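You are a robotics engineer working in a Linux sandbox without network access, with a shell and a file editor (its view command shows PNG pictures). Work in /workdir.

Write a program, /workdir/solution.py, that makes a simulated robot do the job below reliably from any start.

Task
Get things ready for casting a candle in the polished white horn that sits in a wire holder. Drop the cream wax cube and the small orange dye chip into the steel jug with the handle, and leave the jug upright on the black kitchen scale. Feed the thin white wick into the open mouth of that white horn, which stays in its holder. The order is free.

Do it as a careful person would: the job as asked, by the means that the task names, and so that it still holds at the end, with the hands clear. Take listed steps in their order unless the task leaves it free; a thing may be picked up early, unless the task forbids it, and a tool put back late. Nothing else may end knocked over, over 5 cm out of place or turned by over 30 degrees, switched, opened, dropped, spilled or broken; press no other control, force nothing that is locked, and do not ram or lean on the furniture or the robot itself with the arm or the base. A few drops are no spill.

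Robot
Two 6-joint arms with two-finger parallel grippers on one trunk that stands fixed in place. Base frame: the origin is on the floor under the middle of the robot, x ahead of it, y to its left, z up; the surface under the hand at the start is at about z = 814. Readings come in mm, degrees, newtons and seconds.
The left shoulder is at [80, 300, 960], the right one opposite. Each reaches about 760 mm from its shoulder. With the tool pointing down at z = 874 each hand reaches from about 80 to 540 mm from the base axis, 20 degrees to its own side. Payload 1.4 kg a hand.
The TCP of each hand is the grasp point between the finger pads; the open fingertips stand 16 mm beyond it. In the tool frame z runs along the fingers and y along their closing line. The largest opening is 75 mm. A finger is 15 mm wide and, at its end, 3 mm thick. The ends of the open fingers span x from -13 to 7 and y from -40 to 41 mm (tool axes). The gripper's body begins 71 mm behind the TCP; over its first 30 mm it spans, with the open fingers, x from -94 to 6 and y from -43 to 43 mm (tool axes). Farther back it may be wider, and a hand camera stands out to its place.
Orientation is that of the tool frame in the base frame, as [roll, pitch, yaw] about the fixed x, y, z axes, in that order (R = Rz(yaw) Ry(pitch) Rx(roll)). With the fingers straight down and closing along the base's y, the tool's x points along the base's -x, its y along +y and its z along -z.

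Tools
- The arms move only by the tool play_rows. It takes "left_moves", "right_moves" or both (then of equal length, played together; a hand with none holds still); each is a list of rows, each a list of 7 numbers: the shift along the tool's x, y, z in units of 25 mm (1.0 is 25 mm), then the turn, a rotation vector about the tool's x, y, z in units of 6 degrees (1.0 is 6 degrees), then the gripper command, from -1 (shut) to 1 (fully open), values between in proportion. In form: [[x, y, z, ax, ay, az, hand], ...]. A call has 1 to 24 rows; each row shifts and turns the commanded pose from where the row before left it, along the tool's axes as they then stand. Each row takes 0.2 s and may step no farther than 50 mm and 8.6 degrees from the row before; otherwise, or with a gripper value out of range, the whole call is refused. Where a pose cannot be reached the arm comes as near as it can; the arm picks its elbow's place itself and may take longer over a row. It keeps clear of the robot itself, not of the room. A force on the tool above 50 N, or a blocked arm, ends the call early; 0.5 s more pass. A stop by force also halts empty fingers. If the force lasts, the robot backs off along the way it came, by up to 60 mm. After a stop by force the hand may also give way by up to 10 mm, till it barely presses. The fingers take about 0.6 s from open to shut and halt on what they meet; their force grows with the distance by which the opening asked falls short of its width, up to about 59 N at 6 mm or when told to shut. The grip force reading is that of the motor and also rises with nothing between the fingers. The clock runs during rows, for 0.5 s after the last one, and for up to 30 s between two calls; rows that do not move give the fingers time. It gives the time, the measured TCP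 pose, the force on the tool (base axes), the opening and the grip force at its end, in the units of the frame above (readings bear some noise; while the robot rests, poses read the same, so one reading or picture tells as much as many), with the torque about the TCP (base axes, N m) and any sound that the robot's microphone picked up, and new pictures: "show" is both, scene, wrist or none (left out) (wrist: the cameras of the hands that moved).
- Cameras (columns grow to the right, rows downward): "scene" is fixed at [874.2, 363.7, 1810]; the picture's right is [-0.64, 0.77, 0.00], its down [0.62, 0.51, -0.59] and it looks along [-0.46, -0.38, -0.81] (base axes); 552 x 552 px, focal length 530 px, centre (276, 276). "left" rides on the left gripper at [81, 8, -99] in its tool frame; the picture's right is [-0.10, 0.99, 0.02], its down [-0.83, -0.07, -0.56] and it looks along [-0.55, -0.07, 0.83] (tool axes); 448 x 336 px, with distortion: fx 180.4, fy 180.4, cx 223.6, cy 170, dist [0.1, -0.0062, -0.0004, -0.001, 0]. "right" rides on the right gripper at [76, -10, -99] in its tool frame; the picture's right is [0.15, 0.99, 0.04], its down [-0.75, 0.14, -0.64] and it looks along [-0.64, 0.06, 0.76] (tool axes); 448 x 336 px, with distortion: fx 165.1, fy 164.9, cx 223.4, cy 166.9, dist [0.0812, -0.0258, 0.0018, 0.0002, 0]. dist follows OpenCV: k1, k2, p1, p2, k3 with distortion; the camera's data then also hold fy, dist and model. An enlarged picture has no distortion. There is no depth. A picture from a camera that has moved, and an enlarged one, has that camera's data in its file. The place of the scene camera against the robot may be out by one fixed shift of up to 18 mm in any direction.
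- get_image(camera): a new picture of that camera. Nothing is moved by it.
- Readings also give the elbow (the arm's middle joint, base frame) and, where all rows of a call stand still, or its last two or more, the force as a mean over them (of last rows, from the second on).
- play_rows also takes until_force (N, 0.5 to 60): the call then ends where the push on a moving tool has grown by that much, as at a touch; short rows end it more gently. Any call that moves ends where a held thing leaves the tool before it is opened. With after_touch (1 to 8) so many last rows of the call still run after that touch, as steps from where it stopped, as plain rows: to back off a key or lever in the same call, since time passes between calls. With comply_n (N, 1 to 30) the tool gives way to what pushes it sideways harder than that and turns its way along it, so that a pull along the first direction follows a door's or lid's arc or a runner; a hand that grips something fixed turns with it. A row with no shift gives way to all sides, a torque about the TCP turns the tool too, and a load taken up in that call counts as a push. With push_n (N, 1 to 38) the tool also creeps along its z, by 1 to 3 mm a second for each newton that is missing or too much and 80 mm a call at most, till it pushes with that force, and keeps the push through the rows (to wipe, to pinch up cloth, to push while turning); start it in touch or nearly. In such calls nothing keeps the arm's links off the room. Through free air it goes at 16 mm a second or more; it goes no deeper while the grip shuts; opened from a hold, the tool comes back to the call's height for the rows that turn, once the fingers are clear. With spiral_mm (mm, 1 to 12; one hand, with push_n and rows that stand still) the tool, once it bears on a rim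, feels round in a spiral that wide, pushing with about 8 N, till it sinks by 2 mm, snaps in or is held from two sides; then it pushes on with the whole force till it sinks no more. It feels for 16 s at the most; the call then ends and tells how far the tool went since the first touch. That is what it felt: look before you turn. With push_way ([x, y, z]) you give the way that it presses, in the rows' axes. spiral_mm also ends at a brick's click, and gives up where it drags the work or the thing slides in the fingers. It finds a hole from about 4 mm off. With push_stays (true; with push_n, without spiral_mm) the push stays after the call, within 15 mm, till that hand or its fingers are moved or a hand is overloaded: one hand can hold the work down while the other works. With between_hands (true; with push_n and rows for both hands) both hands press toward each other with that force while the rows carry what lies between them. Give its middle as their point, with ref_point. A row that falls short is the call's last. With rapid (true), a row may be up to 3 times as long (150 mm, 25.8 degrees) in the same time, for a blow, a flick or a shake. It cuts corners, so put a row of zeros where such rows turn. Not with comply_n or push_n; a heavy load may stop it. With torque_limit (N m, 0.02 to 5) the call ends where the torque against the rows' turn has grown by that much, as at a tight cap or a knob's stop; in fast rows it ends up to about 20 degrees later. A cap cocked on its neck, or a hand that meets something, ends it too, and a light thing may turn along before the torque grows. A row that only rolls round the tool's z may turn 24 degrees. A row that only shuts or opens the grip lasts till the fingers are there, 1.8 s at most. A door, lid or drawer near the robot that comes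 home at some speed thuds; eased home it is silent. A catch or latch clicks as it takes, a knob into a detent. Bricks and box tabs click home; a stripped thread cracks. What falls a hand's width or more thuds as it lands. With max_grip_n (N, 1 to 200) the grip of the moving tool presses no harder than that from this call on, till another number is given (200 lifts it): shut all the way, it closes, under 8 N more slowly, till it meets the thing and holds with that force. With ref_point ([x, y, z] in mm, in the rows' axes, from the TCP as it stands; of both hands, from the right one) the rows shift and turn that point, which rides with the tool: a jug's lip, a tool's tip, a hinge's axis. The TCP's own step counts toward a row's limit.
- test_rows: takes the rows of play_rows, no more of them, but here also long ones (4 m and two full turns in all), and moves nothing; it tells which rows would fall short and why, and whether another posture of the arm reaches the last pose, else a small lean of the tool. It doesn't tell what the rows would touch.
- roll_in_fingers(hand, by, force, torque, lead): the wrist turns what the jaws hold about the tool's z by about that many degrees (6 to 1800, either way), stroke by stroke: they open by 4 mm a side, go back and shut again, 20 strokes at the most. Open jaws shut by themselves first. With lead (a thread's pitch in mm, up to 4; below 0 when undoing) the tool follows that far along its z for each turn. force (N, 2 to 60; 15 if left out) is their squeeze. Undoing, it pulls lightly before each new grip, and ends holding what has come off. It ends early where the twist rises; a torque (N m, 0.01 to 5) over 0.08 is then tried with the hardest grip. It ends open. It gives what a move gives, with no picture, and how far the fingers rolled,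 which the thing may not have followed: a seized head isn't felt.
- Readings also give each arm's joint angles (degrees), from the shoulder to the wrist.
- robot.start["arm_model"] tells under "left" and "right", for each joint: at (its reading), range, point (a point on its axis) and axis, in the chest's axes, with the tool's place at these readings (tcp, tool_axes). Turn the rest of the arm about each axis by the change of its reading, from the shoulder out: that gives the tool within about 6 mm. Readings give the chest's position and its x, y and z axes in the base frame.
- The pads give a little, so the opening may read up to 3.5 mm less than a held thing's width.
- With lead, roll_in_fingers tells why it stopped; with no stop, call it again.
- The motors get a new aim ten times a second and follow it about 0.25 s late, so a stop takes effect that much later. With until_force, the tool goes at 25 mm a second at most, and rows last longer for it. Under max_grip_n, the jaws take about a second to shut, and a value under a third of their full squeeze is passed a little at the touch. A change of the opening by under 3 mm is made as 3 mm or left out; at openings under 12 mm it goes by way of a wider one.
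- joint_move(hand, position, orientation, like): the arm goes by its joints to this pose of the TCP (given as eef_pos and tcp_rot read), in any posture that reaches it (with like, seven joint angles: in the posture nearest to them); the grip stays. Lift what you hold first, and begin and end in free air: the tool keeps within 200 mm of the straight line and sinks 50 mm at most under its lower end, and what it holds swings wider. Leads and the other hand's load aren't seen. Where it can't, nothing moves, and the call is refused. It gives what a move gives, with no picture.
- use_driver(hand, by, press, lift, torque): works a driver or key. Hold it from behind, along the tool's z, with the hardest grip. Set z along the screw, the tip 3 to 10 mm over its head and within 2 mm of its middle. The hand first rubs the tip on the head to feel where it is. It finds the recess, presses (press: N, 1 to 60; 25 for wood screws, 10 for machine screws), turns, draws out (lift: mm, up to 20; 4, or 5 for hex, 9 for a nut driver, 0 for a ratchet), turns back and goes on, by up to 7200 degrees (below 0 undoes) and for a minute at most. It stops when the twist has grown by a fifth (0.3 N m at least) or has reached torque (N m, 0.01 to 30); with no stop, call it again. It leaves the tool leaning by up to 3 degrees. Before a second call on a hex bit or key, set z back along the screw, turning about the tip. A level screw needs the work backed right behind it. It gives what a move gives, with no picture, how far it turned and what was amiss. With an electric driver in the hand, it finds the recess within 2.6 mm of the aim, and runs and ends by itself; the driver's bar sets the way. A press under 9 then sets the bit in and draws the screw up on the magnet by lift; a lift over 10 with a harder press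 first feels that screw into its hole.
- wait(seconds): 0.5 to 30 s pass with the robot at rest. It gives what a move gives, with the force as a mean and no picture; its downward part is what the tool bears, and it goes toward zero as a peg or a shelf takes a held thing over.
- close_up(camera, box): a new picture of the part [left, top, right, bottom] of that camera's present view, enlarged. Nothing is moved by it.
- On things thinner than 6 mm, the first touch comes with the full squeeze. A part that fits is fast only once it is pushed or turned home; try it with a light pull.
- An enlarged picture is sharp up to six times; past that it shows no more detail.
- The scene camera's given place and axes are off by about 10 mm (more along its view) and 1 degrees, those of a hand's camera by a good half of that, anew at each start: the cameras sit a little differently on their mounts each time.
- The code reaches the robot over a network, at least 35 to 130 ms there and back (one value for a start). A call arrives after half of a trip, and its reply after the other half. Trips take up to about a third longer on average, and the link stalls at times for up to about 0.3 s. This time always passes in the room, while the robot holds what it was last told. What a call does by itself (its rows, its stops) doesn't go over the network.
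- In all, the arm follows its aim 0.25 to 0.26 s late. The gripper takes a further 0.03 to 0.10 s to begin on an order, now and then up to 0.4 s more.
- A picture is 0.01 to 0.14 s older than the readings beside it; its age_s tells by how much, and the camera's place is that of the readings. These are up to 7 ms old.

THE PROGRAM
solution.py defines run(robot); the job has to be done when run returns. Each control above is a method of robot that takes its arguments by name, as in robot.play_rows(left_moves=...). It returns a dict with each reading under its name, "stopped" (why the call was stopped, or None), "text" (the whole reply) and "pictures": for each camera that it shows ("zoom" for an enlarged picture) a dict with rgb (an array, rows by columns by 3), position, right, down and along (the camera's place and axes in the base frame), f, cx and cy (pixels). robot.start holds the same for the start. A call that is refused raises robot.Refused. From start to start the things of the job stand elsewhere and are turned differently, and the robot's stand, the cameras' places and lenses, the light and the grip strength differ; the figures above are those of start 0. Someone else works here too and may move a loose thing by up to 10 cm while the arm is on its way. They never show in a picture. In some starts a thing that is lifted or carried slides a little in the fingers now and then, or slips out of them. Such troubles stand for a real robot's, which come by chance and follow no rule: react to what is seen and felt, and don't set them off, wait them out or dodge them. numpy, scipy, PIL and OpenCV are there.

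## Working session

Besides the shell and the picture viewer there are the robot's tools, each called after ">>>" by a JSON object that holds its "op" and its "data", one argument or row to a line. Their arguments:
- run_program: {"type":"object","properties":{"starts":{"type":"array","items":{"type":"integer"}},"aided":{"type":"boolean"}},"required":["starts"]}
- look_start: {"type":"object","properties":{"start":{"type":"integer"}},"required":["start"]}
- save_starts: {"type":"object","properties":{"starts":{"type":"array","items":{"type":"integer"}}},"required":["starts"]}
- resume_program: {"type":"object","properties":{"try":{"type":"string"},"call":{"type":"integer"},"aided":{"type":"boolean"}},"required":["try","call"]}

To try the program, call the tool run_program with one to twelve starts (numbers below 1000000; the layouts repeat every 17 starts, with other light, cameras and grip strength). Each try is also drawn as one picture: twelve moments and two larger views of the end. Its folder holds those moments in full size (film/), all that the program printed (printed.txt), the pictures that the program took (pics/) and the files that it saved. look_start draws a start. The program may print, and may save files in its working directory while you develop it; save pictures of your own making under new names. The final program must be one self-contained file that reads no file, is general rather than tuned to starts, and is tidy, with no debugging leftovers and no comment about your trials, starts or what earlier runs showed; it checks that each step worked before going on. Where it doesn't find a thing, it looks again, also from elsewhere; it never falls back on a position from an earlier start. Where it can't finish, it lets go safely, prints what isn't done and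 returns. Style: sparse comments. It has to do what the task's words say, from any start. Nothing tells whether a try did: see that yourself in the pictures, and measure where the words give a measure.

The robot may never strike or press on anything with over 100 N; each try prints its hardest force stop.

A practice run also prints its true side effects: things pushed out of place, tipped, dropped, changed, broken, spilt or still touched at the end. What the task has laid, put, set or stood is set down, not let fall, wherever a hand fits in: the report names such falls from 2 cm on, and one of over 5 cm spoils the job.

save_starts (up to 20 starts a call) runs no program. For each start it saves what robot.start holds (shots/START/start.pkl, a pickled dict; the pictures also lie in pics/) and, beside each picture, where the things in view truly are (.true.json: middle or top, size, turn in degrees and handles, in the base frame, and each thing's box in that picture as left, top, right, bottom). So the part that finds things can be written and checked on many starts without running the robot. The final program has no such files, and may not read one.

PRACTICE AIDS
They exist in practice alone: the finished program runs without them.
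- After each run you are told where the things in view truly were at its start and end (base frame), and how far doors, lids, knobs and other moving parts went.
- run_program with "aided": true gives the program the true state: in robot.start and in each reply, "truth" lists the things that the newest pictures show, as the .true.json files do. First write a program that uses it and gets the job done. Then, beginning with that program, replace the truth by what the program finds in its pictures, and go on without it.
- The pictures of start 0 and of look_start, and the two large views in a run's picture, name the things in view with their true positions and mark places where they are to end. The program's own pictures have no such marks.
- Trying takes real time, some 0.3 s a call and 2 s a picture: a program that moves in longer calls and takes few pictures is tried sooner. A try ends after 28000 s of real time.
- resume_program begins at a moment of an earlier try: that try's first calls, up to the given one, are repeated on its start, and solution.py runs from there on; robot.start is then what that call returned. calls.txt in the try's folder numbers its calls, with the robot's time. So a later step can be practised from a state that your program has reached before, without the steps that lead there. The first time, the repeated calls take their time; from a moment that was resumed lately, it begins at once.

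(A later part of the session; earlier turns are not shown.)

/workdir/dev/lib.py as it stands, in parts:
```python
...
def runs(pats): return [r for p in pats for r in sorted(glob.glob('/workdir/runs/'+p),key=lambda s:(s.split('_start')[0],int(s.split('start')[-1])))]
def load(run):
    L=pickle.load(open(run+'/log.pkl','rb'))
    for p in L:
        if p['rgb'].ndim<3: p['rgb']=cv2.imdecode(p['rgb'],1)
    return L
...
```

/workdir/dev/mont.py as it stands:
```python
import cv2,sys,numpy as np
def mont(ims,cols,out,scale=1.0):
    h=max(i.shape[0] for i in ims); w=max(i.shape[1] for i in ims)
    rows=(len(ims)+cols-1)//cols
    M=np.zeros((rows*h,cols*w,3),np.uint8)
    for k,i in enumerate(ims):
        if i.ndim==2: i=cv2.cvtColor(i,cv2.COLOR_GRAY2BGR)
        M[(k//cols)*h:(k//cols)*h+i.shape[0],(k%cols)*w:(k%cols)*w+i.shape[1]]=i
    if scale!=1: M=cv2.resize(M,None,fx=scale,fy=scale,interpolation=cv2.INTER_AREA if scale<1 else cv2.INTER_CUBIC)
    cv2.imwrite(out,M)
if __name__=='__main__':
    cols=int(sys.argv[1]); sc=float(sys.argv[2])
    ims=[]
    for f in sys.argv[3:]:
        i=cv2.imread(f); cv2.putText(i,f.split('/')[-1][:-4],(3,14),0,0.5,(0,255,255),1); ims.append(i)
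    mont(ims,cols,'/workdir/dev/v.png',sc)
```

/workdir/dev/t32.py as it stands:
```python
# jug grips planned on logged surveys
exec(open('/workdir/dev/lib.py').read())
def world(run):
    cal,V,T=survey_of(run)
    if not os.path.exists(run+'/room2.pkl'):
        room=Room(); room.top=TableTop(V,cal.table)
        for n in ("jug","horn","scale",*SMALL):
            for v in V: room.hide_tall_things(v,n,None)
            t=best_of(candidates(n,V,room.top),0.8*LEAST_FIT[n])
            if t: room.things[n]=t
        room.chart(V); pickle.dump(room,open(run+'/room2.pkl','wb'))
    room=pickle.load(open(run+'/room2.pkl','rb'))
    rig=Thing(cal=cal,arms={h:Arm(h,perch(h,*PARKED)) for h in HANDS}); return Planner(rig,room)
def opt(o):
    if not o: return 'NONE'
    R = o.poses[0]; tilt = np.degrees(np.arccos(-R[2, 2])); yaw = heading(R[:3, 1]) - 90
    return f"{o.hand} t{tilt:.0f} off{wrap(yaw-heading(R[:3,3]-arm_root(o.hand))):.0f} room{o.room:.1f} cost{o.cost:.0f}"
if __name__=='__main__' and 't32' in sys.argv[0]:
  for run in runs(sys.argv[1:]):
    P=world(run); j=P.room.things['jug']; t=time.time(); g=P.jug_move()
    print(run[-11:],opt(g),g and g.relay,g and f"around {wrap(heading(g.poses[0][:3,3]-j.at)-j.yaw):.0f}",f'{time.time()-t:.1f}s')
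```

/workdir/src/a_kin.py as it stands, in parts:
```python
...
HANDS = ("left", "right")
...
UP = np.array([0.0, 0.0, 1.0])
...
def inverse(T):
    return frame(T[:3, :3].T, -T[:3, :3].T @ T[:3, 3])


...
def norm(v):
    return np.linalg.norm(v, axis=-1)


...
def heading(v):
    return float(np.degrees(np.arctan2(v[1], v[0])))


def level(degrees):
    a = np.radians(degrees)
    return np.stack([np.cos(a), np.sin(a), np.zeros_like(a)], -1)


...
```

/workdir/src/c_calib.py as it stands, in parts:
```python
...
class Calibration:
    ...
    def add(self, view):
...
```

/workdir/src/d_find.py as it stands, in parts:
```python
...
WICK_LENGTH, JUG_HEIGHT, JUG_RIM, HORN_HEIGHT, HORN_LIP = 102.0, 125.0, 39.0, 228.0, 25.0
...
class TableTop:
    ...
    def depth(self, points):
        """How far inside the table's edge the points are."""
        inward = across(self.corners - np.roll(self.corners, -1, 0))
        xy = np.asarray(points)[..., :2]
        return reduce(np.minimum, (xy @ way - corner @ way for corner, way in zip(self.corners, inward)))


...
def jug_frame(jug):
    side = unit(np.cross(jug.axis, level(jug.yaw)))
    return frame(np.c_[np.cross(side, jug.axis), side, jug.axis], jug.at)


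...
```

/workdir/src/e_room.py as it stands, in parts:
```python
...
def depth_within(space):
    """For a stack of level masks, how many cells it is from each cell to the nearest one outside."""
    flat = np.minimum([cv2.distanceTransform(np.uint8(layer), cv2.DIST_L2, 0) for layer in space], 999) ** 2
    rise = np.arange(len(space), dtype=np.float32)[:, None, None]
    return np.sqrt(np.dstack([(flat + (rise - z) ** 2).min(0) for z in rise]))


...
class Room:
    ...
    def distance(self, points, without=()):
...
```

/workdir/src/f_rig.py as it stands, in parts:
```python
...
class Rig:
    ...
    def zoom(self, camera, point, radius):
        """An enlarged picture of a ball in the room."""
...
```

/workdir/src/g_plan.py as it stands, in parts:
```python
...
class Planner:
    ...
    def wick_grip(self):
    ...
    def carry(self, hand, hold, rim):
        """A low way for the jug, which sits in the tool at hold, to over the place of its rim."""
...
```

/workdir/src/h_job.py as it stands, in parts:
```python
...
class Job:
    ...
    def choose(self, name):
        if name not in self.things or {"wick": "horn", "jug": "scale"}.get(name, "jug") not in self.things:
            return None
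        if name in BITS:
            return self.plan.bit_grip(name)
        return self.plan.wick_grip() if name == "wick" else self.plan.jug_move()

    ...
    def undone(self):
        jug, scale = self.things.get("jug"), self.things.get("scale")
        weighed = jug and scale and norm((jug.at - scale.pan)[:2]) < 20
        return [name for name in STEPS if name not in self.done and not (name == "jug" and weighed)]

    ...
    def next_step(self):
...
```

View /workdir/dev/v.png

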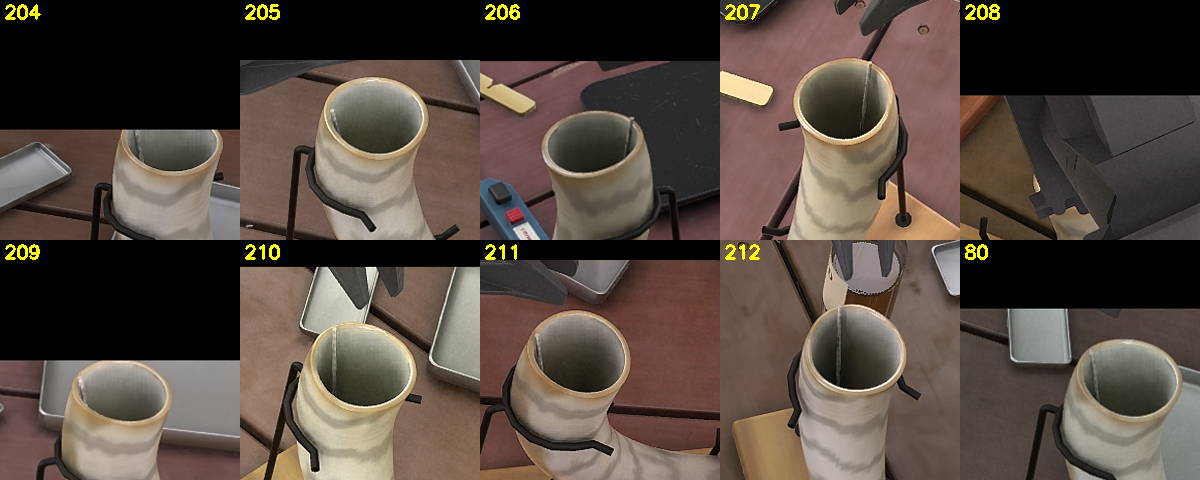

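>>> {"op": "run_program", "data": {
  "starts": [213,214,215,216,217,218,219,220],
  "aided": false
}}

```text
start 213: the program ran to its end; ended at 267 s after 209 calls; force stops 0; side effects: none; picture: runs/023_start213/film.png
truly, at the start (base frame, mm): wax cube middle [529.0, -270.0, 798.0], turned -150.0 degrees; big wax jug middle [653.0, -99.0, 847.0], turned 60.0 degrees; dye chip middle [534.0, -218.0, 791.0], turned 137.0 degrees; kitchen scale pan top [452.0, -434.0, 803.0], turned -112.0 degrees; tabbed wick middle [607.0, -405.0, 836.0], turned -130.0 degrees; polished horn middle [793.0, -470.0, 920.0], turned -22.0 degrees; kitchen scale middle [437.0, -428.0, 795.0], turned -112.0 degrees; kitchen scale tare button middle [344.0, -445.0, 804.0], slid to -0.0 (shut 0.0, open 2.0); slotted wick bar middle [581.0, -472.0, 789.0], turned -127.0 degrees; oil bottle cap middle [682.0, -315.0, 919.0], turned -168.0 degrees; linseed oil bottle middle [682.0, -315.0, 855.0], turned -168.0 degrees; slotted wick bar middle [507.0, -561.0, 789.0], turned -132.0 degrees; lighter safety slide middle [585.0, -528.0, 807.0], slid to -0.0 (shut 0.0, open 6.0); long lighter middle [559.0, -559.0, 796.0], turned -130.0 degrees; lighter button middle [568.0, -548.0, 809.0], slid to -0.0 (shut 0.0, open 6.0); candle snuffer middle [626.0, -582.0, 803.0], turned -137.0 degrees
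truly, at the end (base frame, mm): wax cube middle [455.0, -430.0, 819.0], turned -130.0 degrees; big wax jug middle [468.0, -431.0, 864.0], turned 0.0 degrees; polished horn middle [793.0, -470.0, 920.0], turned -22.0 degrees; kitchen scale tare button middle [344.0, -445.0, 804.0], slid to -0.0 (shut 0.0, open 2.0); kitchen scale middle [437.0, -428.0, 795.0], turned -112.0 degrees; oil bottle cap middle [682.0, -315.0, 919.0], turned -168.0 degrees; slotted wick bar middle [581.0, -472.0, 789.0], turned -127.0 degrees; slotted wick bar middle [507.0, -561.0, 789.0], turned -132.0 degrees; lighter button middle [568.0, -548.0, 809.0], slid to -0.0 (shut 0.0, open 6.0); lighter safety slide middle [585.0, -528.0, 807.0], slid to -0.0 (shut 0.0, open 6.0); linseed oil bottle middle [682.0, -315.0, 855.0], turned -168.0 degrees; long lighter middle [559.0, -559.0, 796.0], turned -130.0 degrees; cow horn middle [125.0, -646.0, 804.0], turned -143.0 degrees
truly, parts that move: kitchen scale tare button slides from 0 (shut) to 2 (open) mm: -0 at the start, -0 to -0 on the way, -0 at the end; lighter safety slide slides from 0 (shut) to 6 (open) mm: -0 at the start, -0 to -0 on the way, -0 at the end; lighter button slides from 0 (shut) to 6 (open) mm: -0 at the start, -0 to -0 on the way, -0 at the end
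Looking again: the jug has slid in the fingers
Done.

start 214: the program ran to its end; ended at 223 s after 180 calls; force stops 0; side effects: none; picture: runs/023_start214/film.png
truly, at the start (base frame, mm): wax cube middle [508.0, 1.0, 816.0], turned -99.0 degrees; big wax jug middle [412.0, 298.0, 866.0], turned -147.0 degrees; dye chip middle [353.0, 79.0, 808.0], turned 170.0 degrees; kitchen scale pan top [445.0, -186.0, 820.0], turned -80.0 degrees; tabbed wick middle [578.0, -64.0, 854.0], turned -95.0 degrees; polished horn middle [740.0, 13.0, 941.0], turned 22.0 degrees; kitchen scale tare button middle [357.0, -254.0, 821.0], slid to -0.0 (shut 0.0, open 2.0); kitchen scale middle [428.0, -189.0, 812.0], turned -80.0 degrees; linseed oil bottle middle [533.0, -443.0, 873.0], turned -68.0 degrees; oil bottle cap middle [533.0, -443.0, 939.0], turned -68.0 degrees; slotted wick bar middle [592.0, -272.0, 806.0], turned -82.0 degrees; cow horn middle [350.0, -581.0, 821.0], turned -102.0 degrees; slotted wick bar middle [565.0, -137.0, 806.0], turned 109.0 degrees; dye tray middle [532.0, 221.0, 807.0], turned -57.0 degrees; funnel middle [397.0, 546.0, 863.0], turned -6.0 degrees; long lighter middle [622.0, -218.0, 813.0], turned -88.0 degrees
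truly, at the end (base frame, mm): wax cube middle [417.0, -173.0, 839.0], turned -117.0 degrees; big wax jug middle [421.0, -184.0, 883.0], turned -177.0 degrees; dye chip middle [473.0, -201.0, 830.0], turned 146.0 degrees; kitchen scale pan top [445.0, -186.0, 820.0], turned -80.0 degrees; tabbed wick middle [653.0, -20.0, 986.0], turned -71.0 degrees; polished horn middle [740.0, 13.0, 941.0], turned 22.0 degrees; oil bottle cap middle [533.0, -443.0, 939.0], turned -68.0 degrees; kitchen scale tare button middle [357.0, -254.0, 821.0], slid to -0.0 (shut 0.0, open 2.0); linseed oil bottle middle [533.0, -443.0, 873.0], turned -68.0 degrees; funnel middle [397.0, 546.0, 863.0], turned -6.0 degrees; cow horn middle [350.0, -581.0, 821.0], turned -102.0 degrees; kitchen scale middle [428.0, -189.0, 812.0], turned -80.0 degrees; dye tray middle [532.0, 221.0, 807.0], turned -57.0 degrees; slotted wick bar middle [592.0, -272.0, 806.0], turned -82.0 degrees; stirring stick middle [503.0, 576.0, 806.0], turned -84.0 degrees; lighter button middle [621.0, -203.0, 826.0], slid to -0.0 (shut 0.0, open 6.0)
truly, parts that move: kitchen scale tare button slides from 0 (shut) to 2 (open) mm: -0 at the start, -0 to -0 on the way, -0 at the end; lighter button slides from 0 (shut) to 6 (open) mm: -0 at the start, -0 to -0 on the way, -0 at the end; lighter safety slide slides from 0 (shut) to 6 (open) mm: -0 at the start, -0 to -0 on the way, -0 at the end
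Done.

start 215: the program ran to its end; ended at 197 s after 149 calls; force stops 0; side effects: none; picture: runs/023_start215/film.png
truly, at the start (base frame, mm): wax cube middle [471.0, 41.0, 819.0], turned 21.0 degrees; big wax jug middle [372.0, 222.0, 869.0], turned 124.0 degrees; dye chip middle [420.0, 132.0, 811.0], turned 52.0 degrees; kitchen scale pan top [445.0, -138.0, 823.0], turned -86.0 degrees; tabbed wick middle [558.0, -23.0, 858.0], turned -81.0 degrees; polished horn middle [704.0, 78.0, 944.0], turned -8.0 degrees; dye tray middle [479.0, 305.0, 810.0], turned -99.0 degrees; kitchen scale tare button middle [350.0, -197.0, 824.0], slid to -0.0 (shut 0.0, open 2.0); slotted wick bar middle [555.0, -268.0, 809.0], turned -98.0 degrees; kitchen scale middle [428.0, -139.0, 815.0], turned -86.0 degrees; wax tray middle [688.0, 275.0, 815.0], turned -75.0 degrees; cow horn middle [346.0, -562.0, 824.0], turned -99.0 degrees; lighter button middle [605.0, -173.0, 829.0], slid to -0.0 (shut 0.0, open 6.0); lighter safety slide middle [603.0, -146.0, 828.0], slid to -0.0 (shut 0.0, open 6.0); slotted wick bar middle [560.0, -107.0, 809.0], turned -83.0 degrees; long lighter middle [606.0, -187.0, 816.0], turned -86.0 degrees
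truly, at the end (base frame, mm): wax cube middle [465.0, -142.0, 840.0], turned -33.0 degrees; big wax jug middle [438.0, -117.0, 886.0], turned 120.0 degrees; kitchen scale pan top [445.0, -138.0, 823.0], turned -86.0 degrees; tabbed wick middle [612.0, 94.0, 990.0], turned -70.0 degrees; polished horn middle [704.0, 78.0, 944.0], turned -8.0 degrees; kitchen scale tare button middle [350.0, -197.0, 824.0], slid to -0.0 (shut 0.0, open 2.0); cow horn middle [346.0, -562.0, 824.0], turned -99.0 degrees; dye tray middle [479.0, 305.0, 810.0], turned -99.0 degrees; kitchen scale middle [428.0, -139.0, 815.0], turned -86.0 degrees; slotted wick bar middle [555.0, -268.0, 809.0], turned -98.0 degrees; stirring stick middle [521.0, 572.0, 809.0], turned -72.0 degrees; lighter button middle [605.0, -173.0, 829.0], slid to -0.0 (shut 0.0, open 6.0); lighter safety slide middle [603.0, -146.0, 828.0], slid to -0.0 (shut 0.0, open 6.0); long lighter middle [606.0, -187.0, 816.0], turned -86.0 degrees; slotted wick bar middle [560.0, -107.0, 809.0], turned -83.0 degrees; wax tray middle [688.0, 275.0, 815.0], turned -75.0 degrees
truly, parts that move: kitchen scale tare button slides from 0 (shut) to 2 (open) mm: -0 at the start, -0 to -0 on the way, -0 at the end; lighter button slides from 0 (shut) to 6 (open) mm: -0 at the start, -0 to -0 on the way, -0 at the end; lighter safety slide slides from 0 (shut) to 6 (open) mm: -0 at the start, -0 to -0 on the way, -0 at the end
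Done.

start 216: the program ran to its end; ended at 226 s after 184 calls; force stops 0; side effects: none; picture: runs/023_start216/film.png
truly, at the start (base frame, mm): wax cube middle [396.0, 38.0, 820.0], turned 107.0 degrees; big wax jug middle [524.0, 146.0, 870.0], turned 99.0 degrees; dye chip middle [586.0, -41.0, 812.0], turned -60.0 degrees; kitchen scale pan top [514.0, -200.0, 825.0], turned -90.0 degrees; tabbed wick middle [619.0, -94.0, 859.0], turned -82.0 degrees; polished horn middle [796.0, -5.0, 945.0], turned -9.0 degrees; kitchen scale tare button middle [415.0, -253.0, 826.0], slid to -0.0 (shut 0.0, open 2.0); kitchen scale middle [496.0, -200.0, 816.0], turned -90.0 degrees; funnel middle [471.0, -430.0, 867.0], turned -109.0 degrees; slotted wick bar middle [611.0, -323.0, 810.0], turned 78.0 degrees; cow horn middle [354.0, -589.0, 825.0], turned -108.0 degrees; dye tray middle [638.0, 231.0, 811.0], turned -73.0 degrees; slotted wick bar middle [631.0, -170.0, 810.0], turned -91.0 degrees; lighter button middle [680.0, -254.0, 830.0], slid to -0.0 (shut 0.0, open 6.0); lighter safety slide middle [686.0, -228.0, 829.0], slid to -0.0 (shut 0.0, open 6.0); long lighter middle [677.0, -268.0, 817.0], turned -103.0 degrees
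truly, at the end (base frame, mm): wax cube middle [531.0, -210.0, 842.0], turned 107.0 degrees; big wax jug middle [534.0, -182.0, 887.0], turned 45.0 degrees; kitchen scale pan top [514.0, -200.0, 825.0], turned -90.0 degrees; tabbed wick middle [706.0, 13.0, 991.0], turned -43.0 degrees; polished horn middle [796.0, -4.0, 945.0], turned -9.0 degrees; funnel middle [471.0, -430.0, 867.0], turned -109.0 degrees; kitchen scale tare button middle [415.0, -253.0, 826.0], slid to -0.0 (shut 0.0, open 2.0); cow horn middle [354.0, -589.0, 825.0], turned -108.0 degrees; kitchen scale middle [496.0, -200.0, 816.0], turned -90.0 degrees; slotted wick bar middle [611.0, -323.0, 810.0], turned 78.0 degrees; dye tray middle [638.0, 231.0, 811.0], turned -73.0 degrees; lighter button middle [680.0, -254.0, 830.0], slid to -0.0 (shut 0.0, open 6.0); slotted wick bar middle [631.0, -170.0, 810.0], turned -91.0 degrees; lighter safety slide middle [686.0, -228.0, 829.0], slid to -0.0 (shut 0.0, open 6.0)
truly, parts that move: kitchen scale tare button slides from 0 (shut) to 2 (open) mm: -0 at the start, -0 to -0 on the way, -0 at the end; lighter button slides from 0 (shut) to 6 (open) mm: -0 at the start, -0 to -0 on the way, -0 at the end; lighter safety slide slides from 0 (shut) to 6 (open) mm: -0 at the start, -0 to -0 on the way, -0 at the end
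Done.

start 217: the program ran to its end; ended at 208 s after 174 calls; force stops 0; side effects: none; picture: runs/023_start217/film.png
truly, at the start (base frame, mm): wax cube middle [354.0, 30.0, 815.0], turned -164.0 degrees; big wax jug middle [367.0, 205.0, 866.0], turned 152.0 degrees; dye chip middle [424.0, 55.0, 808.0], turned 65.0 degrees; kitchen scale pan top [473.0, -161.0, 820.0], turned -83.0 degrees; tabbed wick middle [568.0, -11.0, 855.0], turned -83.0 degrees; polished horn middle [743.0, 89.0, 941.0], turned 17.0 degrees; kitchen scale tare button middle [381.0, -225.0, 821.0], slid to -0.0 (shut 0.0, open 2.0); funnel middle [443.0, 424.0, 863.0], turned 74.0 degrees; dye tray middle [505.0, 268.0, 807.0], turned -134.0 degrees; kitchen scale middle [456.0, -163.0, 812.0], turned -83.0 degrees; cow horn middle [396.0, -552.0, 821.0], turned -98.0 degrees; slotted wick bar middle [602.0, -229.0, 805.0], turned -101.0 degrees; slotted wick bar middle [600.0, -89.0, 805.0], turned -81.0 degrees; lighter button middle [651.0, -132.0, 826.0], slid to -0.0 (shut 0.0, open 6.0); stirring stick middle [495.0, 594.0, 805.0], turned -68.0 degrees; lighter safety slide middle [650.0, -105.0, 824.0], slid to -0.0 (shut 0.0, open 6.0)
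truly, at the end (base frame, mm): wax cube middle [497.0, -168.0, 839.0], turned 48.0 degrees; big wax jug middle [454.0, -146.0, 883.0], turned 146.0 degrees; kitchen scale pan top [473.0, -161.0, 820.0], turned -83.0 degrees; tabbed wick middle [654.0, 59.0, 987.0], turned -81.0 degrees; polished horn middle [743.0, 89.0, 941.0], turned 17.0 degrees; funnel middle [443.0, 424.0, 863.0], turned 74.0 degrees; kitchen scale tare button middle [381.0, -225.0, 821.0], slid to -0.0 (shut 0.0, open 2.0); cow horn middle [396.0, -552.0, 821.0], turned -98.0 degrees; dye tray middle [505.0, 268.0, 807.0], turned -134.0 degrees; kitchen scale middle [456.0, -163.0, 812.0], turned -83.0 degrees; slotted wick bar middle [602.0, -229.0, 805.0], turned -101.0 degrees; stirring stick middle [495.0, 594.0, 805.0], turned -68.0 degrees
truly, parts that move: kitchen scale tare button slides from 0 (shut) to 2 (open) mm: -0 at the start, -0 to -0 on the way, -0 at the end; lighter button slides from 0 (shut) to 6 (open) mm: -0 at the start, -0 to -0 on the way, -0 at the end; lighter safety slide slides from 0 (shut) to 6 (open) mm: -0 at the start, -0 to -0 on the way, -0 at the end
Done.

start 218: the program ran to its end; ended at 196 s after 149 calls; force stops 0; side effects: none; picture: runs/023_start218/film.png
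truly, at the start (base frame, mm): wax cube middle [445.0, 102.0, 804.0], turned 70.0 degrees; big wax jug middle [385.0, 268.0, 853.0], turned 119.0 degrees; dye chip middle [484.0, 11.0, 797.0], turned 163.0 degrees; kitchen scale pan top [457.0, -126.0, 809.0], turned -102.0 degrees; tabbed wick middle [586.0, 29.0, 842.0], turned -86.0 degrees; polished horn middle [750.0, 127.0, 925.0], turned 0.0 degrees; dye tray middle [525.0, 281.0, 796.0], turned -67.0 degrees; kitchen scale tare button middle [353.0, -156.0, 810.0], slid to -0.0 (shut 0.0, open 2.0); cow horn middle [387.0, -498.0, 809.0], turned -100.0 degrees; funnel middle [536.0, -414.0, 850.0], turned -130.0 degrees; linseed oil bottle middle [455.0, 484.0, 860.0], turned -73.0 degrees; oil bottle cap middle [455.0, 484.0, 924.0], turned -73.0 degrees; kitchen scale middle [441.0, -122.0, 800.0], turned -102.0 degrees; wax tray middle [673.0, 341.0, 800.0], turned -94.0 degrees; slotted wick bar middle [612.0, -210.0, 794.0], turned -85.0 degrees; lighter button middle [639.0, -121.0, 814.0], slid to -0.0 (shut 0.0, open 6.0)
truly, at the end (base frame, mm): wax cube middle [450.0, -125.0, 834.0], turned -14.0 degrees; big wax jug middle [446.0, -103.0, 869.0], turned 105.0 degrees; dye chip middle [451.0, -124.0, 818.0], turned 159.0 degrees; kitchen scale pan top [457.0, -126.0, 809.0], turned -102.0 degrees; tabbed wick middle [659.0, 129.0, 970.0], turned -83.0 degrees; polished horn middle [750.0, 127.0, 925.0], turned 0.0 degrees; oil bottle cap middle [455.0, 484.0, 924.0], turned -73.0 degrees; linseed oil bottle middle [455.0, 484.0, 860.0], turned -73.0 degrees; cow horn middle [387.0, -498.0, 809.0], turned -100.0 degrees; funnel middle [536.0, -414.0, 850.0], turned -130.0 degrees; kitchen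 scale tare button middle [353.0, -156.0, 810.0], slid to -0.0 (shut 0.0, open 2.0); dye tray middle [525.0, 281.0, 796.0], turned -67.0 degrees; kitchen scale middle [441.0, -122.0, 800.0], turned -102.0 degrees; slotted wick bar middle [612.0, -210.0, 794.0], turned -85.0 degrees; wax tray middle [673.0, 341.0, 800.0], turned -94.0 degrees; stirring stick middle [498.0, 648.0, 794.0], turned -43.0 degrees
truly, parts that move: kitchen scale tare button slides from 0 (shut) to 2 (open) mm: -0 at the start, -0 to -0 on the way, -0 at the end; lighter button slides from 0 (shut) to 6 (open) mm: -0 at the start, -0 to -0 on the way, -0 at the end; lighter safety slide slides from 0 (shut) to 6 (open) mm: -0 at the start, -0 to -0 on the way, -0 at the end
Done.

start 219: the program ran to its end; ended at 249 s after 209 calls; force stops 0; side effects: none; picture: runs/023_start219/film.png
truly, at the start (base frame, mm): wax cube middle [341.0, 73.0, 805.0], turned -149.0 degrees; big wax jug middle [435.0, 187.0, 855.0], turned 131.0 degrees; dye chip middle [417.0, -47.0, 798.0], turned -7.0 degrees; kitchen scale pan top [433.0, -200.0, 810.0], turned -110.0 degrees; tabbed wick middle [545.0, -83.0, 844.0], turned -91.0 degrees; polished horn middle [736.0, -64.0, 930.0], turned 8.0 degrees; kitchen scale tare button middle [323.0, -215.0, 811.0], slid to -0.0 (shut 0.0, open 2.0); kitchen scale middle [417.0, -194.0, 802.0], turned -110.0 degrees; slotted wick bar middle [533.0, -301.0, 795.0], turned -98.0 degrees; lighter button middle [578.0, -256.0, 816.0], slid to -0.0 (shut 0.0, open 6.0); dye tray middle [570.0, 229.0, 797.0], turned -98.0 degrees; lighter safety slide middle [581.0, -230.0, 814.0], slid to -0.0 (shut 0.0, open 6.0); slotted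 wick bar middle [546.0, -184.0, 795.0], turned -93.0 degrees; long lighter middle [576.0, -271.0, 802.0], turned -96.0 degrees; candle snuffer middle [632.0, -281.0, 810.0], turned -96.0 degrees; cow horn middle [255.0, -589.0, 811.0], turned -110.0 degrees
truly, at the end (base frame, mm): big wax jug middle [428.0, -174.0, 872.0], turned 109.0 degrees; kitchen scale pan top [433.0, -200.0, 810.0], turned -110.0 degrees; tabbed wick middle [644.0, -79.0, 975.0], turned -74.0 degrees; polished horn middle [736.0, -64.0, 930.0], turned 8.0 degrees; kitchen scale tare button middle [323.0, -215.0, 811.0], slid to -0.0 (shut 0.0, open 2.0); kitchen scale middle [417.0, -194.0, 802.0], turned -110.0 degrees; cow horn middle [255.0, -589.0, 811.0], turned -110.0 degrees; slotted wick bar middle [533.0, -301.0, 795.0], turned -98.0 degrees; lighter button middle [578.0, -256.0, 816.0], slid to -0.0 (shut 0.0, open 6.0); lighter safety slide middle [581.0, -230.0, 814.0], slid to -0.0 (shut 0.0, open 6.0); dye tray middle [570.0, 229.0, 797.0], turned -98.0 degrees; long lighter middle [576.0, -271.0, 802.0], turned -96.0 degrees; slotted wick bar middle [546.0, -184.0, 795.0], turned -93.0 degrees; candle snuffer middle [632.0, -281.0, 810.0], turned -96.0 degrees; stirring stick middle [575.0, 565.0, 795.0], turned -119.0 degrees; cow horn middle [601.0, -576.0, 810.0], turned -114.0 degrees
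truly, parts that move: kitchen scale tare button slides from 0 (shut) to 2 (open) mm: -0 at the start, -0 to -0 on the way, -0 at the end; lighter button slides from 0 (shut) to 6 (open) mm: -0 at the start, -0 to -0 on the way, -0 at the end; lighter safety slide slides from 0 (shut) to 6 (open) mm: -0 at the start, -0 to -0 on the way, -0 at the end
Looking again: the jug has slid in the fingers
Done.

start 220: the program ran to its end; ended at 232 s after 180 calls; force stops 0; side effects: none; picture: runs/023_start220/film.png
truly, at the start (base frame, mm): wax cube middle [324.0, -81.0, 812.0], turned -51.0 degrees; big wax jug middle [392.0, 227.0, 861.0], turned -90.0 degrees; dye chip middle [431.0, -62.0, 804.0], turned -126.0 degrees; kitchen scale pan top [417.0, -214.0, 817.0], turned -82.0 degrees; tabbed wick middle [556.0, -86.0, 850.0], turned -78.0 degrees; polished horn middle [707.0, -45.0, 935.0], turned -13.0 degrees; kitchen scale tare button middle [328.0, -278.0, 818.0], slid to -0.0 (shut 0.0, open 2.0); kitchen scale middle [400.0, -216.0, 808.0], turned -82.0 degrees; slotted wick bar middle [543.0, -301.0, 802.0], turned -97.0 degrees; dye tray middle [546.0, 149.0, 803.0], turned -114.0 degrees; lighter button middle [592.0, -240.0, 822.0], slid to -0.0 (shut 0.0, open 6.0); slotted wick bar middle [560.0, -179.0, 802.0], turned -99.0 degrees; lighter safety slide middle [596.0, -215.0, 821.0], slid to -0.0 (shut 0.0, open 6.0); long lighter middle [589.0, -255.0, 809.0], turned -100.0 degrees; linseed oil bottle middle [613.0, 100.0, 869.0], turned 39.0 degrees; oil bottle cap middle [613.0, 100.0, 934.0], turned 39.0 degrees
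truly, at the end (base frame, mm): wax cube middle [419.0, -234.0, 833.0], turned -64.0 degrees; big wax jug middle [399.0, -222.0, 878.0], turned -153.0 degrees; dye chip middle [403.0, -182.0, 826.0], turned -141.0 degrees; kitchen scale pan top [417.0, -214.0, 817.0], turned -82.0 degrees; tabbed wick middle [618.0, -30.0, 980.0], turned -70.0 degrees; polished horn middle [707.0, -45.0, 935.0], turned -13.0 degrees; kitchen scale tare button middle [328.0, -278.0, 818.0], slid to -0.0 (shut 0.0, open 2.0); kitchen scale middle [400.0, -216.0, 808.0], turned -82.0 degrees; cow horn middle [276.0, -593.0, 817.0], turned -108.0 degrees; slotted wick bar middle [543.0, -301.0, 802.0], turned -97.0 degrees; lighter button middle [592.0, -240.0, 822.0], slid to -0.0 (shut 0.0, open 6.0); lighter safety slide middle [596.0, -215.0, 821.0], slid to -0.0 (shut 0.0, open 6.0); oil bottle cap middle [613.0, 100.0, 934.0], turned 39.0 degrees; slotted wick bar middle [560.0, -179.0, 802.0], turned -99.0 degrees; long lighter middle [589.0, -255.0, 809.0], turned -100.0 degrees; dye tray middle [546.0, 149.0, 803.0], turned -114.0 degrees
truly, parts that move: kitchen scale tare button slides from 0 (shut) to 2 (open) mm: -0 at the start, -0 to -0 on the way, -0 at the end; lighter button slides from 0 (shut) to 6 (open) mm: -0 at the start, -0 to -0 on the way, -0 at the end; lighter safety slide slides from 0 (shut) to 6 (open) mm: -0 at the start, -0 to -0 on the way, -0 at the end
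Done.
```

```bash
cd /workdir; python dev/endcheck.py '023_*'; cp dev/v.png dev/v1.png; python - <<'E'
import glob,cv2,json,sys
sys.path.insert(0,'/workdir/dev')
from mont import mont
ims=[]
for n in (205,209,211,212,213,215,216,217,219):
    r=glob.glob(f'/workdir/runs/02[23]_start{n}')[0]
    f=[f for f in sorted(glob.glob(r+'/pics/*zoom.json')) if json.load(open(f))['position'][2]>1500][-1]
    im=cv2.imread(f[:-4]+'png'); cv2.putText(im,str(n),(6,30),0,1,(0,255,255),2); ims.append(im)
mont(ims,3,'/workdir/dev/v.png',0.75)
E
```

```text
213 no truth
```

View /workdir/dev/v1.png

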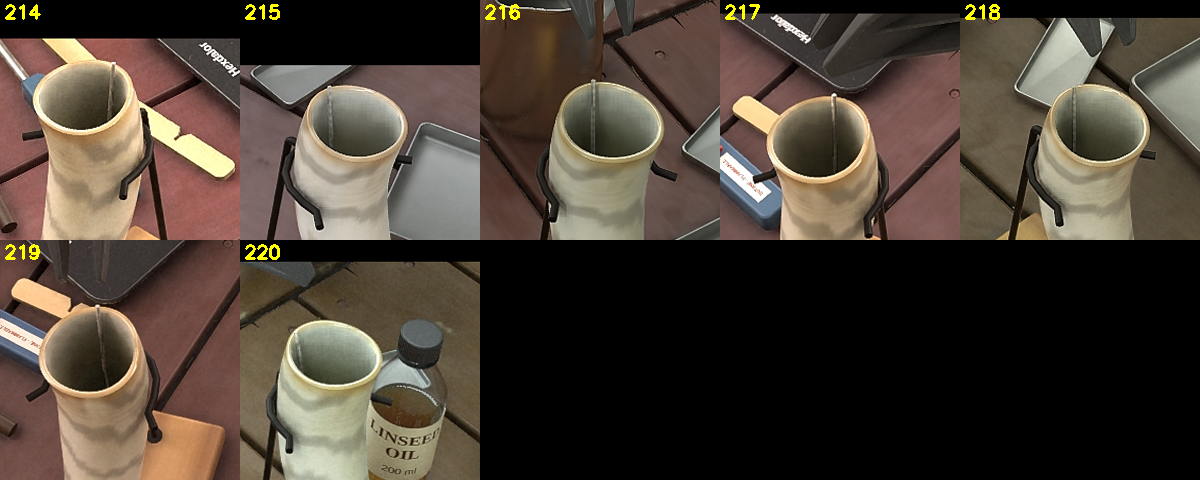

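View /workdir/dev/v.png

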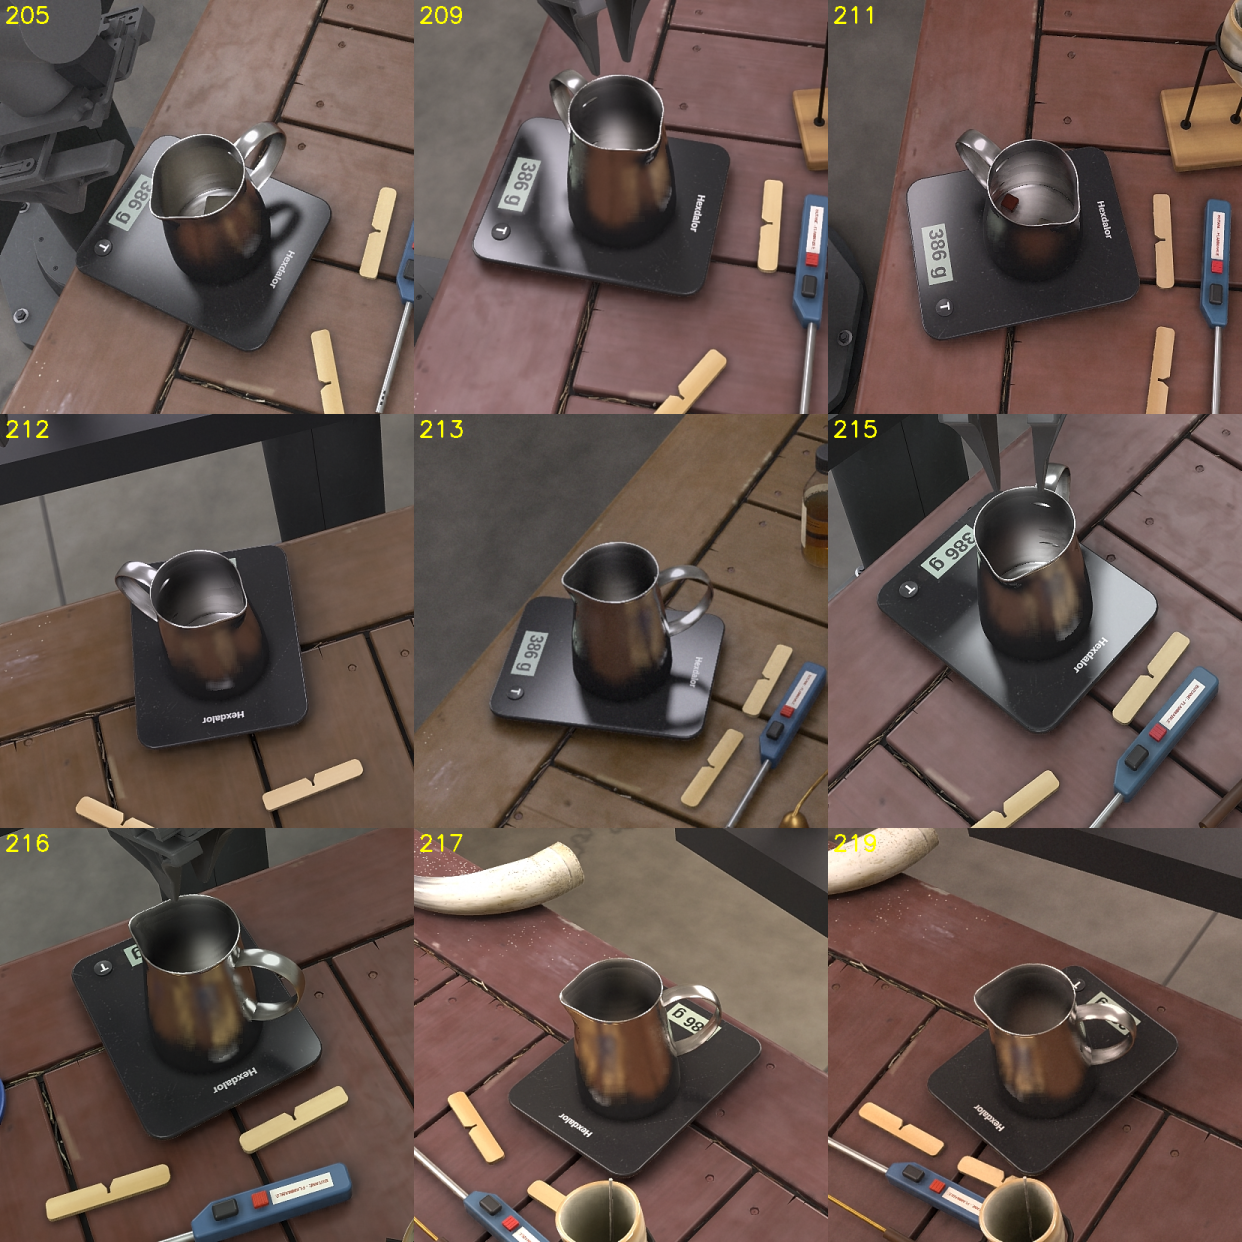

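```bash
cd /workdir && cat dev/par.sh; nproc; ls runs/*/room2.pkl | wc -l; cat > dev/t37.py <<'E'
# reach margins: the whole workplace shifted against the robot
exec(open('/workdir/dev/t32.py').read())
for run in runs(sys.argv[1:]):
    P=world(run); x0=P.cal.x.copy(); th=P.room.things
    if len(th)<6: continue
    out=[]
    for dx in (-70,0,40,80,120):
        P.cal.x=x0.copy()
        for h in HANDS: P.cal.x[P.cal.BLOCK[h]+12]-=dx
        g=P.wick_grip(); 
        out.append(f"{dx}: w{'-' if not g else round(g.cost)}")
    print(run.split('start')[-1].rjust(3),'L',int(run.split('start')[-1])%17,th['horn'].at.round(),th['wick'].at.round(),' | '.join(out),flush=True)
E
time python dev/t37.py '021_*' '013_*'
```

```text
#!/bin/bash
# usage: [R=008] par.sh script [args] : runs on the sets of one batch in two halves
R=${R:-008}
python "$@" "${R}_start*[02468]" > /tmp/a.txt 2>&1 &
python "$@" "${R}_start*[13579]" > /tmp/b.txt 2>&1
wait; cat /tmp/a.txt /tmp/b.txt
2
21
 75 L 7 [ 736.    4. 1027.] [651. -19. 799.] -70: w3 | 0: w8 | 40: w11 | 80: w- | 120: w-
 77 L 9 [ 720. -436. 1005.] [ 610. -402.  784.] -70: w1 | 0: w2 | 40: w4 | 80: w8 | 120: w14
 78 L 10 [ 666.  -16. 1028.] [578. -64. 802.] -70: w0 | 0: w2 | 40: w3 | 80: w6 | 120: w11
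 80 L 12 [ 718.    7. 1035.] [621. -96. 808.] -70: w0 | 0: w3 | 40: w6 | 80: w16 | 120: w-
 81 L 13 [ 664.   64. 1031.] [568. -13. 802.] -70: w0 | 0: w0 | 40: w1 | 80: w4 | 120: w8
 83 L 15 [ 658.  -74. 1018.] [546. -82. 793.] -70: w0 | 0: w0 | 40: w2 | 80: w5 | 120: w8
 84 L 16 [ 629.  -29. 1023.] [554. -87. 800.] -70: w0 | 0: w0 | 40: w1 | 80: w2 | 120: w6
 88 L 3 [ 703.  -28. 1037.] [583. -90. 811.] -70: w1 | 0: w4 | 40: w7 | 80: w13 | 120: w-
 34 L 0 [ 676.   -6. 1044.] [ 586. -122.  815.] -70: w0 | 0: w1 | 40: w4 | 80: w9 | 120: w16
 35 L 1 [ 666.  -94. 1068.] [ 540. -162.  834.] -70: w0 | 0: w2 | 40: w2 | 80: w6 | 120: w9
 36 L 2 [ 637.  -29. 1014.] [ 539. -120.  794.] -70: w0 | 0: w0 | 40: w1 | 80: w2 | 120: w6
 41 L 7 [ 733.    4. 1028.] [649. -19. 800.] -70: w1 | 0: w3 | 40: w7 | 80: w20 | 120: w-
 43 L 9 [ 721. -440. 1008.] [ 609. -405.  786.] -70: w0 | 0: w1 | 40: w4 | 80: w7 | 120: w13
 44 L 10 [ 666.  -17. 1028.] [579. -65. 801.] -70: w0 | 0: w1 | 40: w3 | 80: w6 | 120: w12
 45 L 11 [ 622.   89. 1034.] [557. -23. 807.] -70: w0 | 0: w0 | 40: w0 | 80: w2 | 120: w3
 46 L 12 [ 714.    9. 1035.] [617. -93. 808.] -70: w0 | 0: w3 | 40: w5 | 80: w16 | 120: w-
 47 L 13 [ 665.   65. 1033.] [569. -11. 804.] -70: w0 | 0: w0 | 40: w2 | 80: w5 | 120: w9
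 48 L 14 [ 674.  125. 1014.] [587.  29. 792.] -70: w0 | 0: w1 | 40: w1 | 80: w4 | 120: w11
 49 L 15 [ 657.  -75. 1018.] [544. -83. 793.] -70: w0 | 0: w0 | 40: w2 | 80: w5 | 120: w8
 50 L 16 [ 627.  -28. 1022.] [555. -87. 799.] -70: w0 | 0: w0 | 40: w1 | 80: w3 | 120: w6
real	3m53.173s
user	3m39.936s
sys	0m1.407s
```

```bash
cd /workdir && cat > dev/t38.py <<'E'
# planner on random layouts: logged world, loose things re-scattered, a bottle or funnel added
exec(open('/workdir/dev/t32.py').read())
import copy
def scatter(seed):
    dice=np.random.default_rng(seed)
    R=[r for r in runs(['021_*','013_*']) if int(r.split('start')[-1])%17!=9]
    run=R[dice.integers(len(R))]; P=world(run); room=P.room; th=room.things; z=room.top.z
    loose={n:th.pop(n) for n in ('jug','wax cube','dye chip')}
    o=np.r_[th['wick'].at[:2]-[578,-60],0]
    def gap(p,r):
        ring=p*[1,1,0]+np.vstack([r*level(np.arange(0.,360,20)),r/2*level(np.arange(0.,360,60)),[0,0,0]])+(z+8)*UP
        if 'jug' in th and norm((p-th['jug'].at)[:2])<50+r: return -1
        if 'jug' in th and norm((p-th['jug'].at-70*level(th['jug'].yaw))[:2])<22+r+15: return -1
        return min(room.distance(ring).min(),room.top.depth(ring).min())
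    for n,lo,hi,r in (('jug',(340,100),(560,320),70),('wax cube',(305,-110),(570,200),20),('dye chip',(305,-110),(600,230),10)):
        t=loose[n]
        for k in range(999):
            p=np.r_[dice.uniform(lo,hi),t.at[2]]+o
            if gap(p,r)>10: break
        t.at,t.yaw=p,dice.uniform(-180,180); th[n]=t
        if n=='jug': t.axis=UP
    extra=None
    if dice.random()<0.6:
        r,h=((24,140),(45,115))[int(dice.random()<0.3)]
        for k in range(200):
            p=np.r_[dice.uniform((400,-40),(640,420)),z]+o
            if gap(p,r)>25:
                g=room.grid; heights=np.where(norm(g.xy-p[:2])<r+4,h if r<30 else np.interp(norm(g.xy-p[:2]),[10,14,r+4],[h,65,10]),0)
                free=np.arange(0,300,g.step)[:,None,None]>=heights
                room.field=np.minimum(room.field,(depth_within(free)-depth_within(~free))*g.step); extra=(p[:2].round(),r); break
    return run,P,extra
def play(P):
    job=Job.__new__(Job); job.plan,job.room,job.things=P,P.room,P.room.things; job.done,job.tries=set(),Counter(); th=job.things; out=[]
    for k in range(8):
        n=job.next_step()
        if not n: break
        g=job.choose(n); out.append(f"{n[-4:]}:{g.hand[0]}{g.cost:.0f}/r{g.room:.0f}")
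        if n!='jug': job.done.add(n); del th[n]; continue
        jug=th.pop('jug'); spot=th['scale'].pan if g.relay is None else g.relay
        hold=inverse(g.poses[0])@jug_frame(jug); q=P.rig.arms[g.hand].goal; P.rig.arms[g.hand].goal=g.path[0]
        w=P.carry(g.hand,hold,spot+JUG_HEIGHT*UP); P.rig.arms[g.hand].goal=q; th['jug']=jug
        out[-1]+=f"t{np.degrees(np.arccos(-g.poses[0][2,2])):.0f}"
        if not w: out.append('NOCARRY'); break
        out[-1]+=f"^{(w.poses[0]@hold)[2,3]-P.room.top.z-JUG_HEIGHT:.0f}r{w.room:.0f}"
        jug.at,jug.yaw=spot+JUG_HEIGHT*UP,heading((w.poses[-1]@hold)[:,0])
    return out,job.undone()
if __name__=='__main__' and 't38' in sys.argv[0]:
  for seed in eval(sys.argv[1]):
    run,P,extra=scatter(seed); where={n[-4:]:t.at[:2].round().astype(int).tolist() for n,t in P.room.things.items()}
    out,left=play(P)
    print(seed,'L',int(run.split('start')[-1])%17,' '.join(out),*(('FAIL',left,where,extra) if left else ()),flush=True)
E
(timeout 560 python dev/t38.py 'range(0,200,2)' > /tmp/a.txt 2>&1 &) ; timeout 560 python dev/t38.py 'range(1,200,2)' > /tmp/b.txt 2>&1; cat /tmp/a.txt /tmp/b.txt
```

```text
Traceback (most recent call last):
  File "/workdir/dev/t38.py", line 50, in <module>
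    out,left=play(P)
             ~~~~^^^
  File "/workdir/dev/t38.py", line 41, in play
    w=P.carry(g.hand,hold,spot+JUG_HEIGHT*UP); P.rig.arms[g.hand].goal=q; th['jug']=jug
  File "/workdir/src/g_plan.py", line 210, in carry
    start, options = self.rig.goal(hand) @ hold, []
                     ^^^^^^^^^^^^^
AttributeError: 'types.SimpleNamespace' object has no attribute 'goal'
```

```bash
cd /workdir && pkill -f t38.py; sed -i 's/^    job=Job.__new__(Job);/    P.rig.goal=lambda h: P.cal.tool(h,P.rig.arms[h].goal)\n    job=Job.__new__(Job);/' dev/t38.py; true
```

```text
(no output)
```

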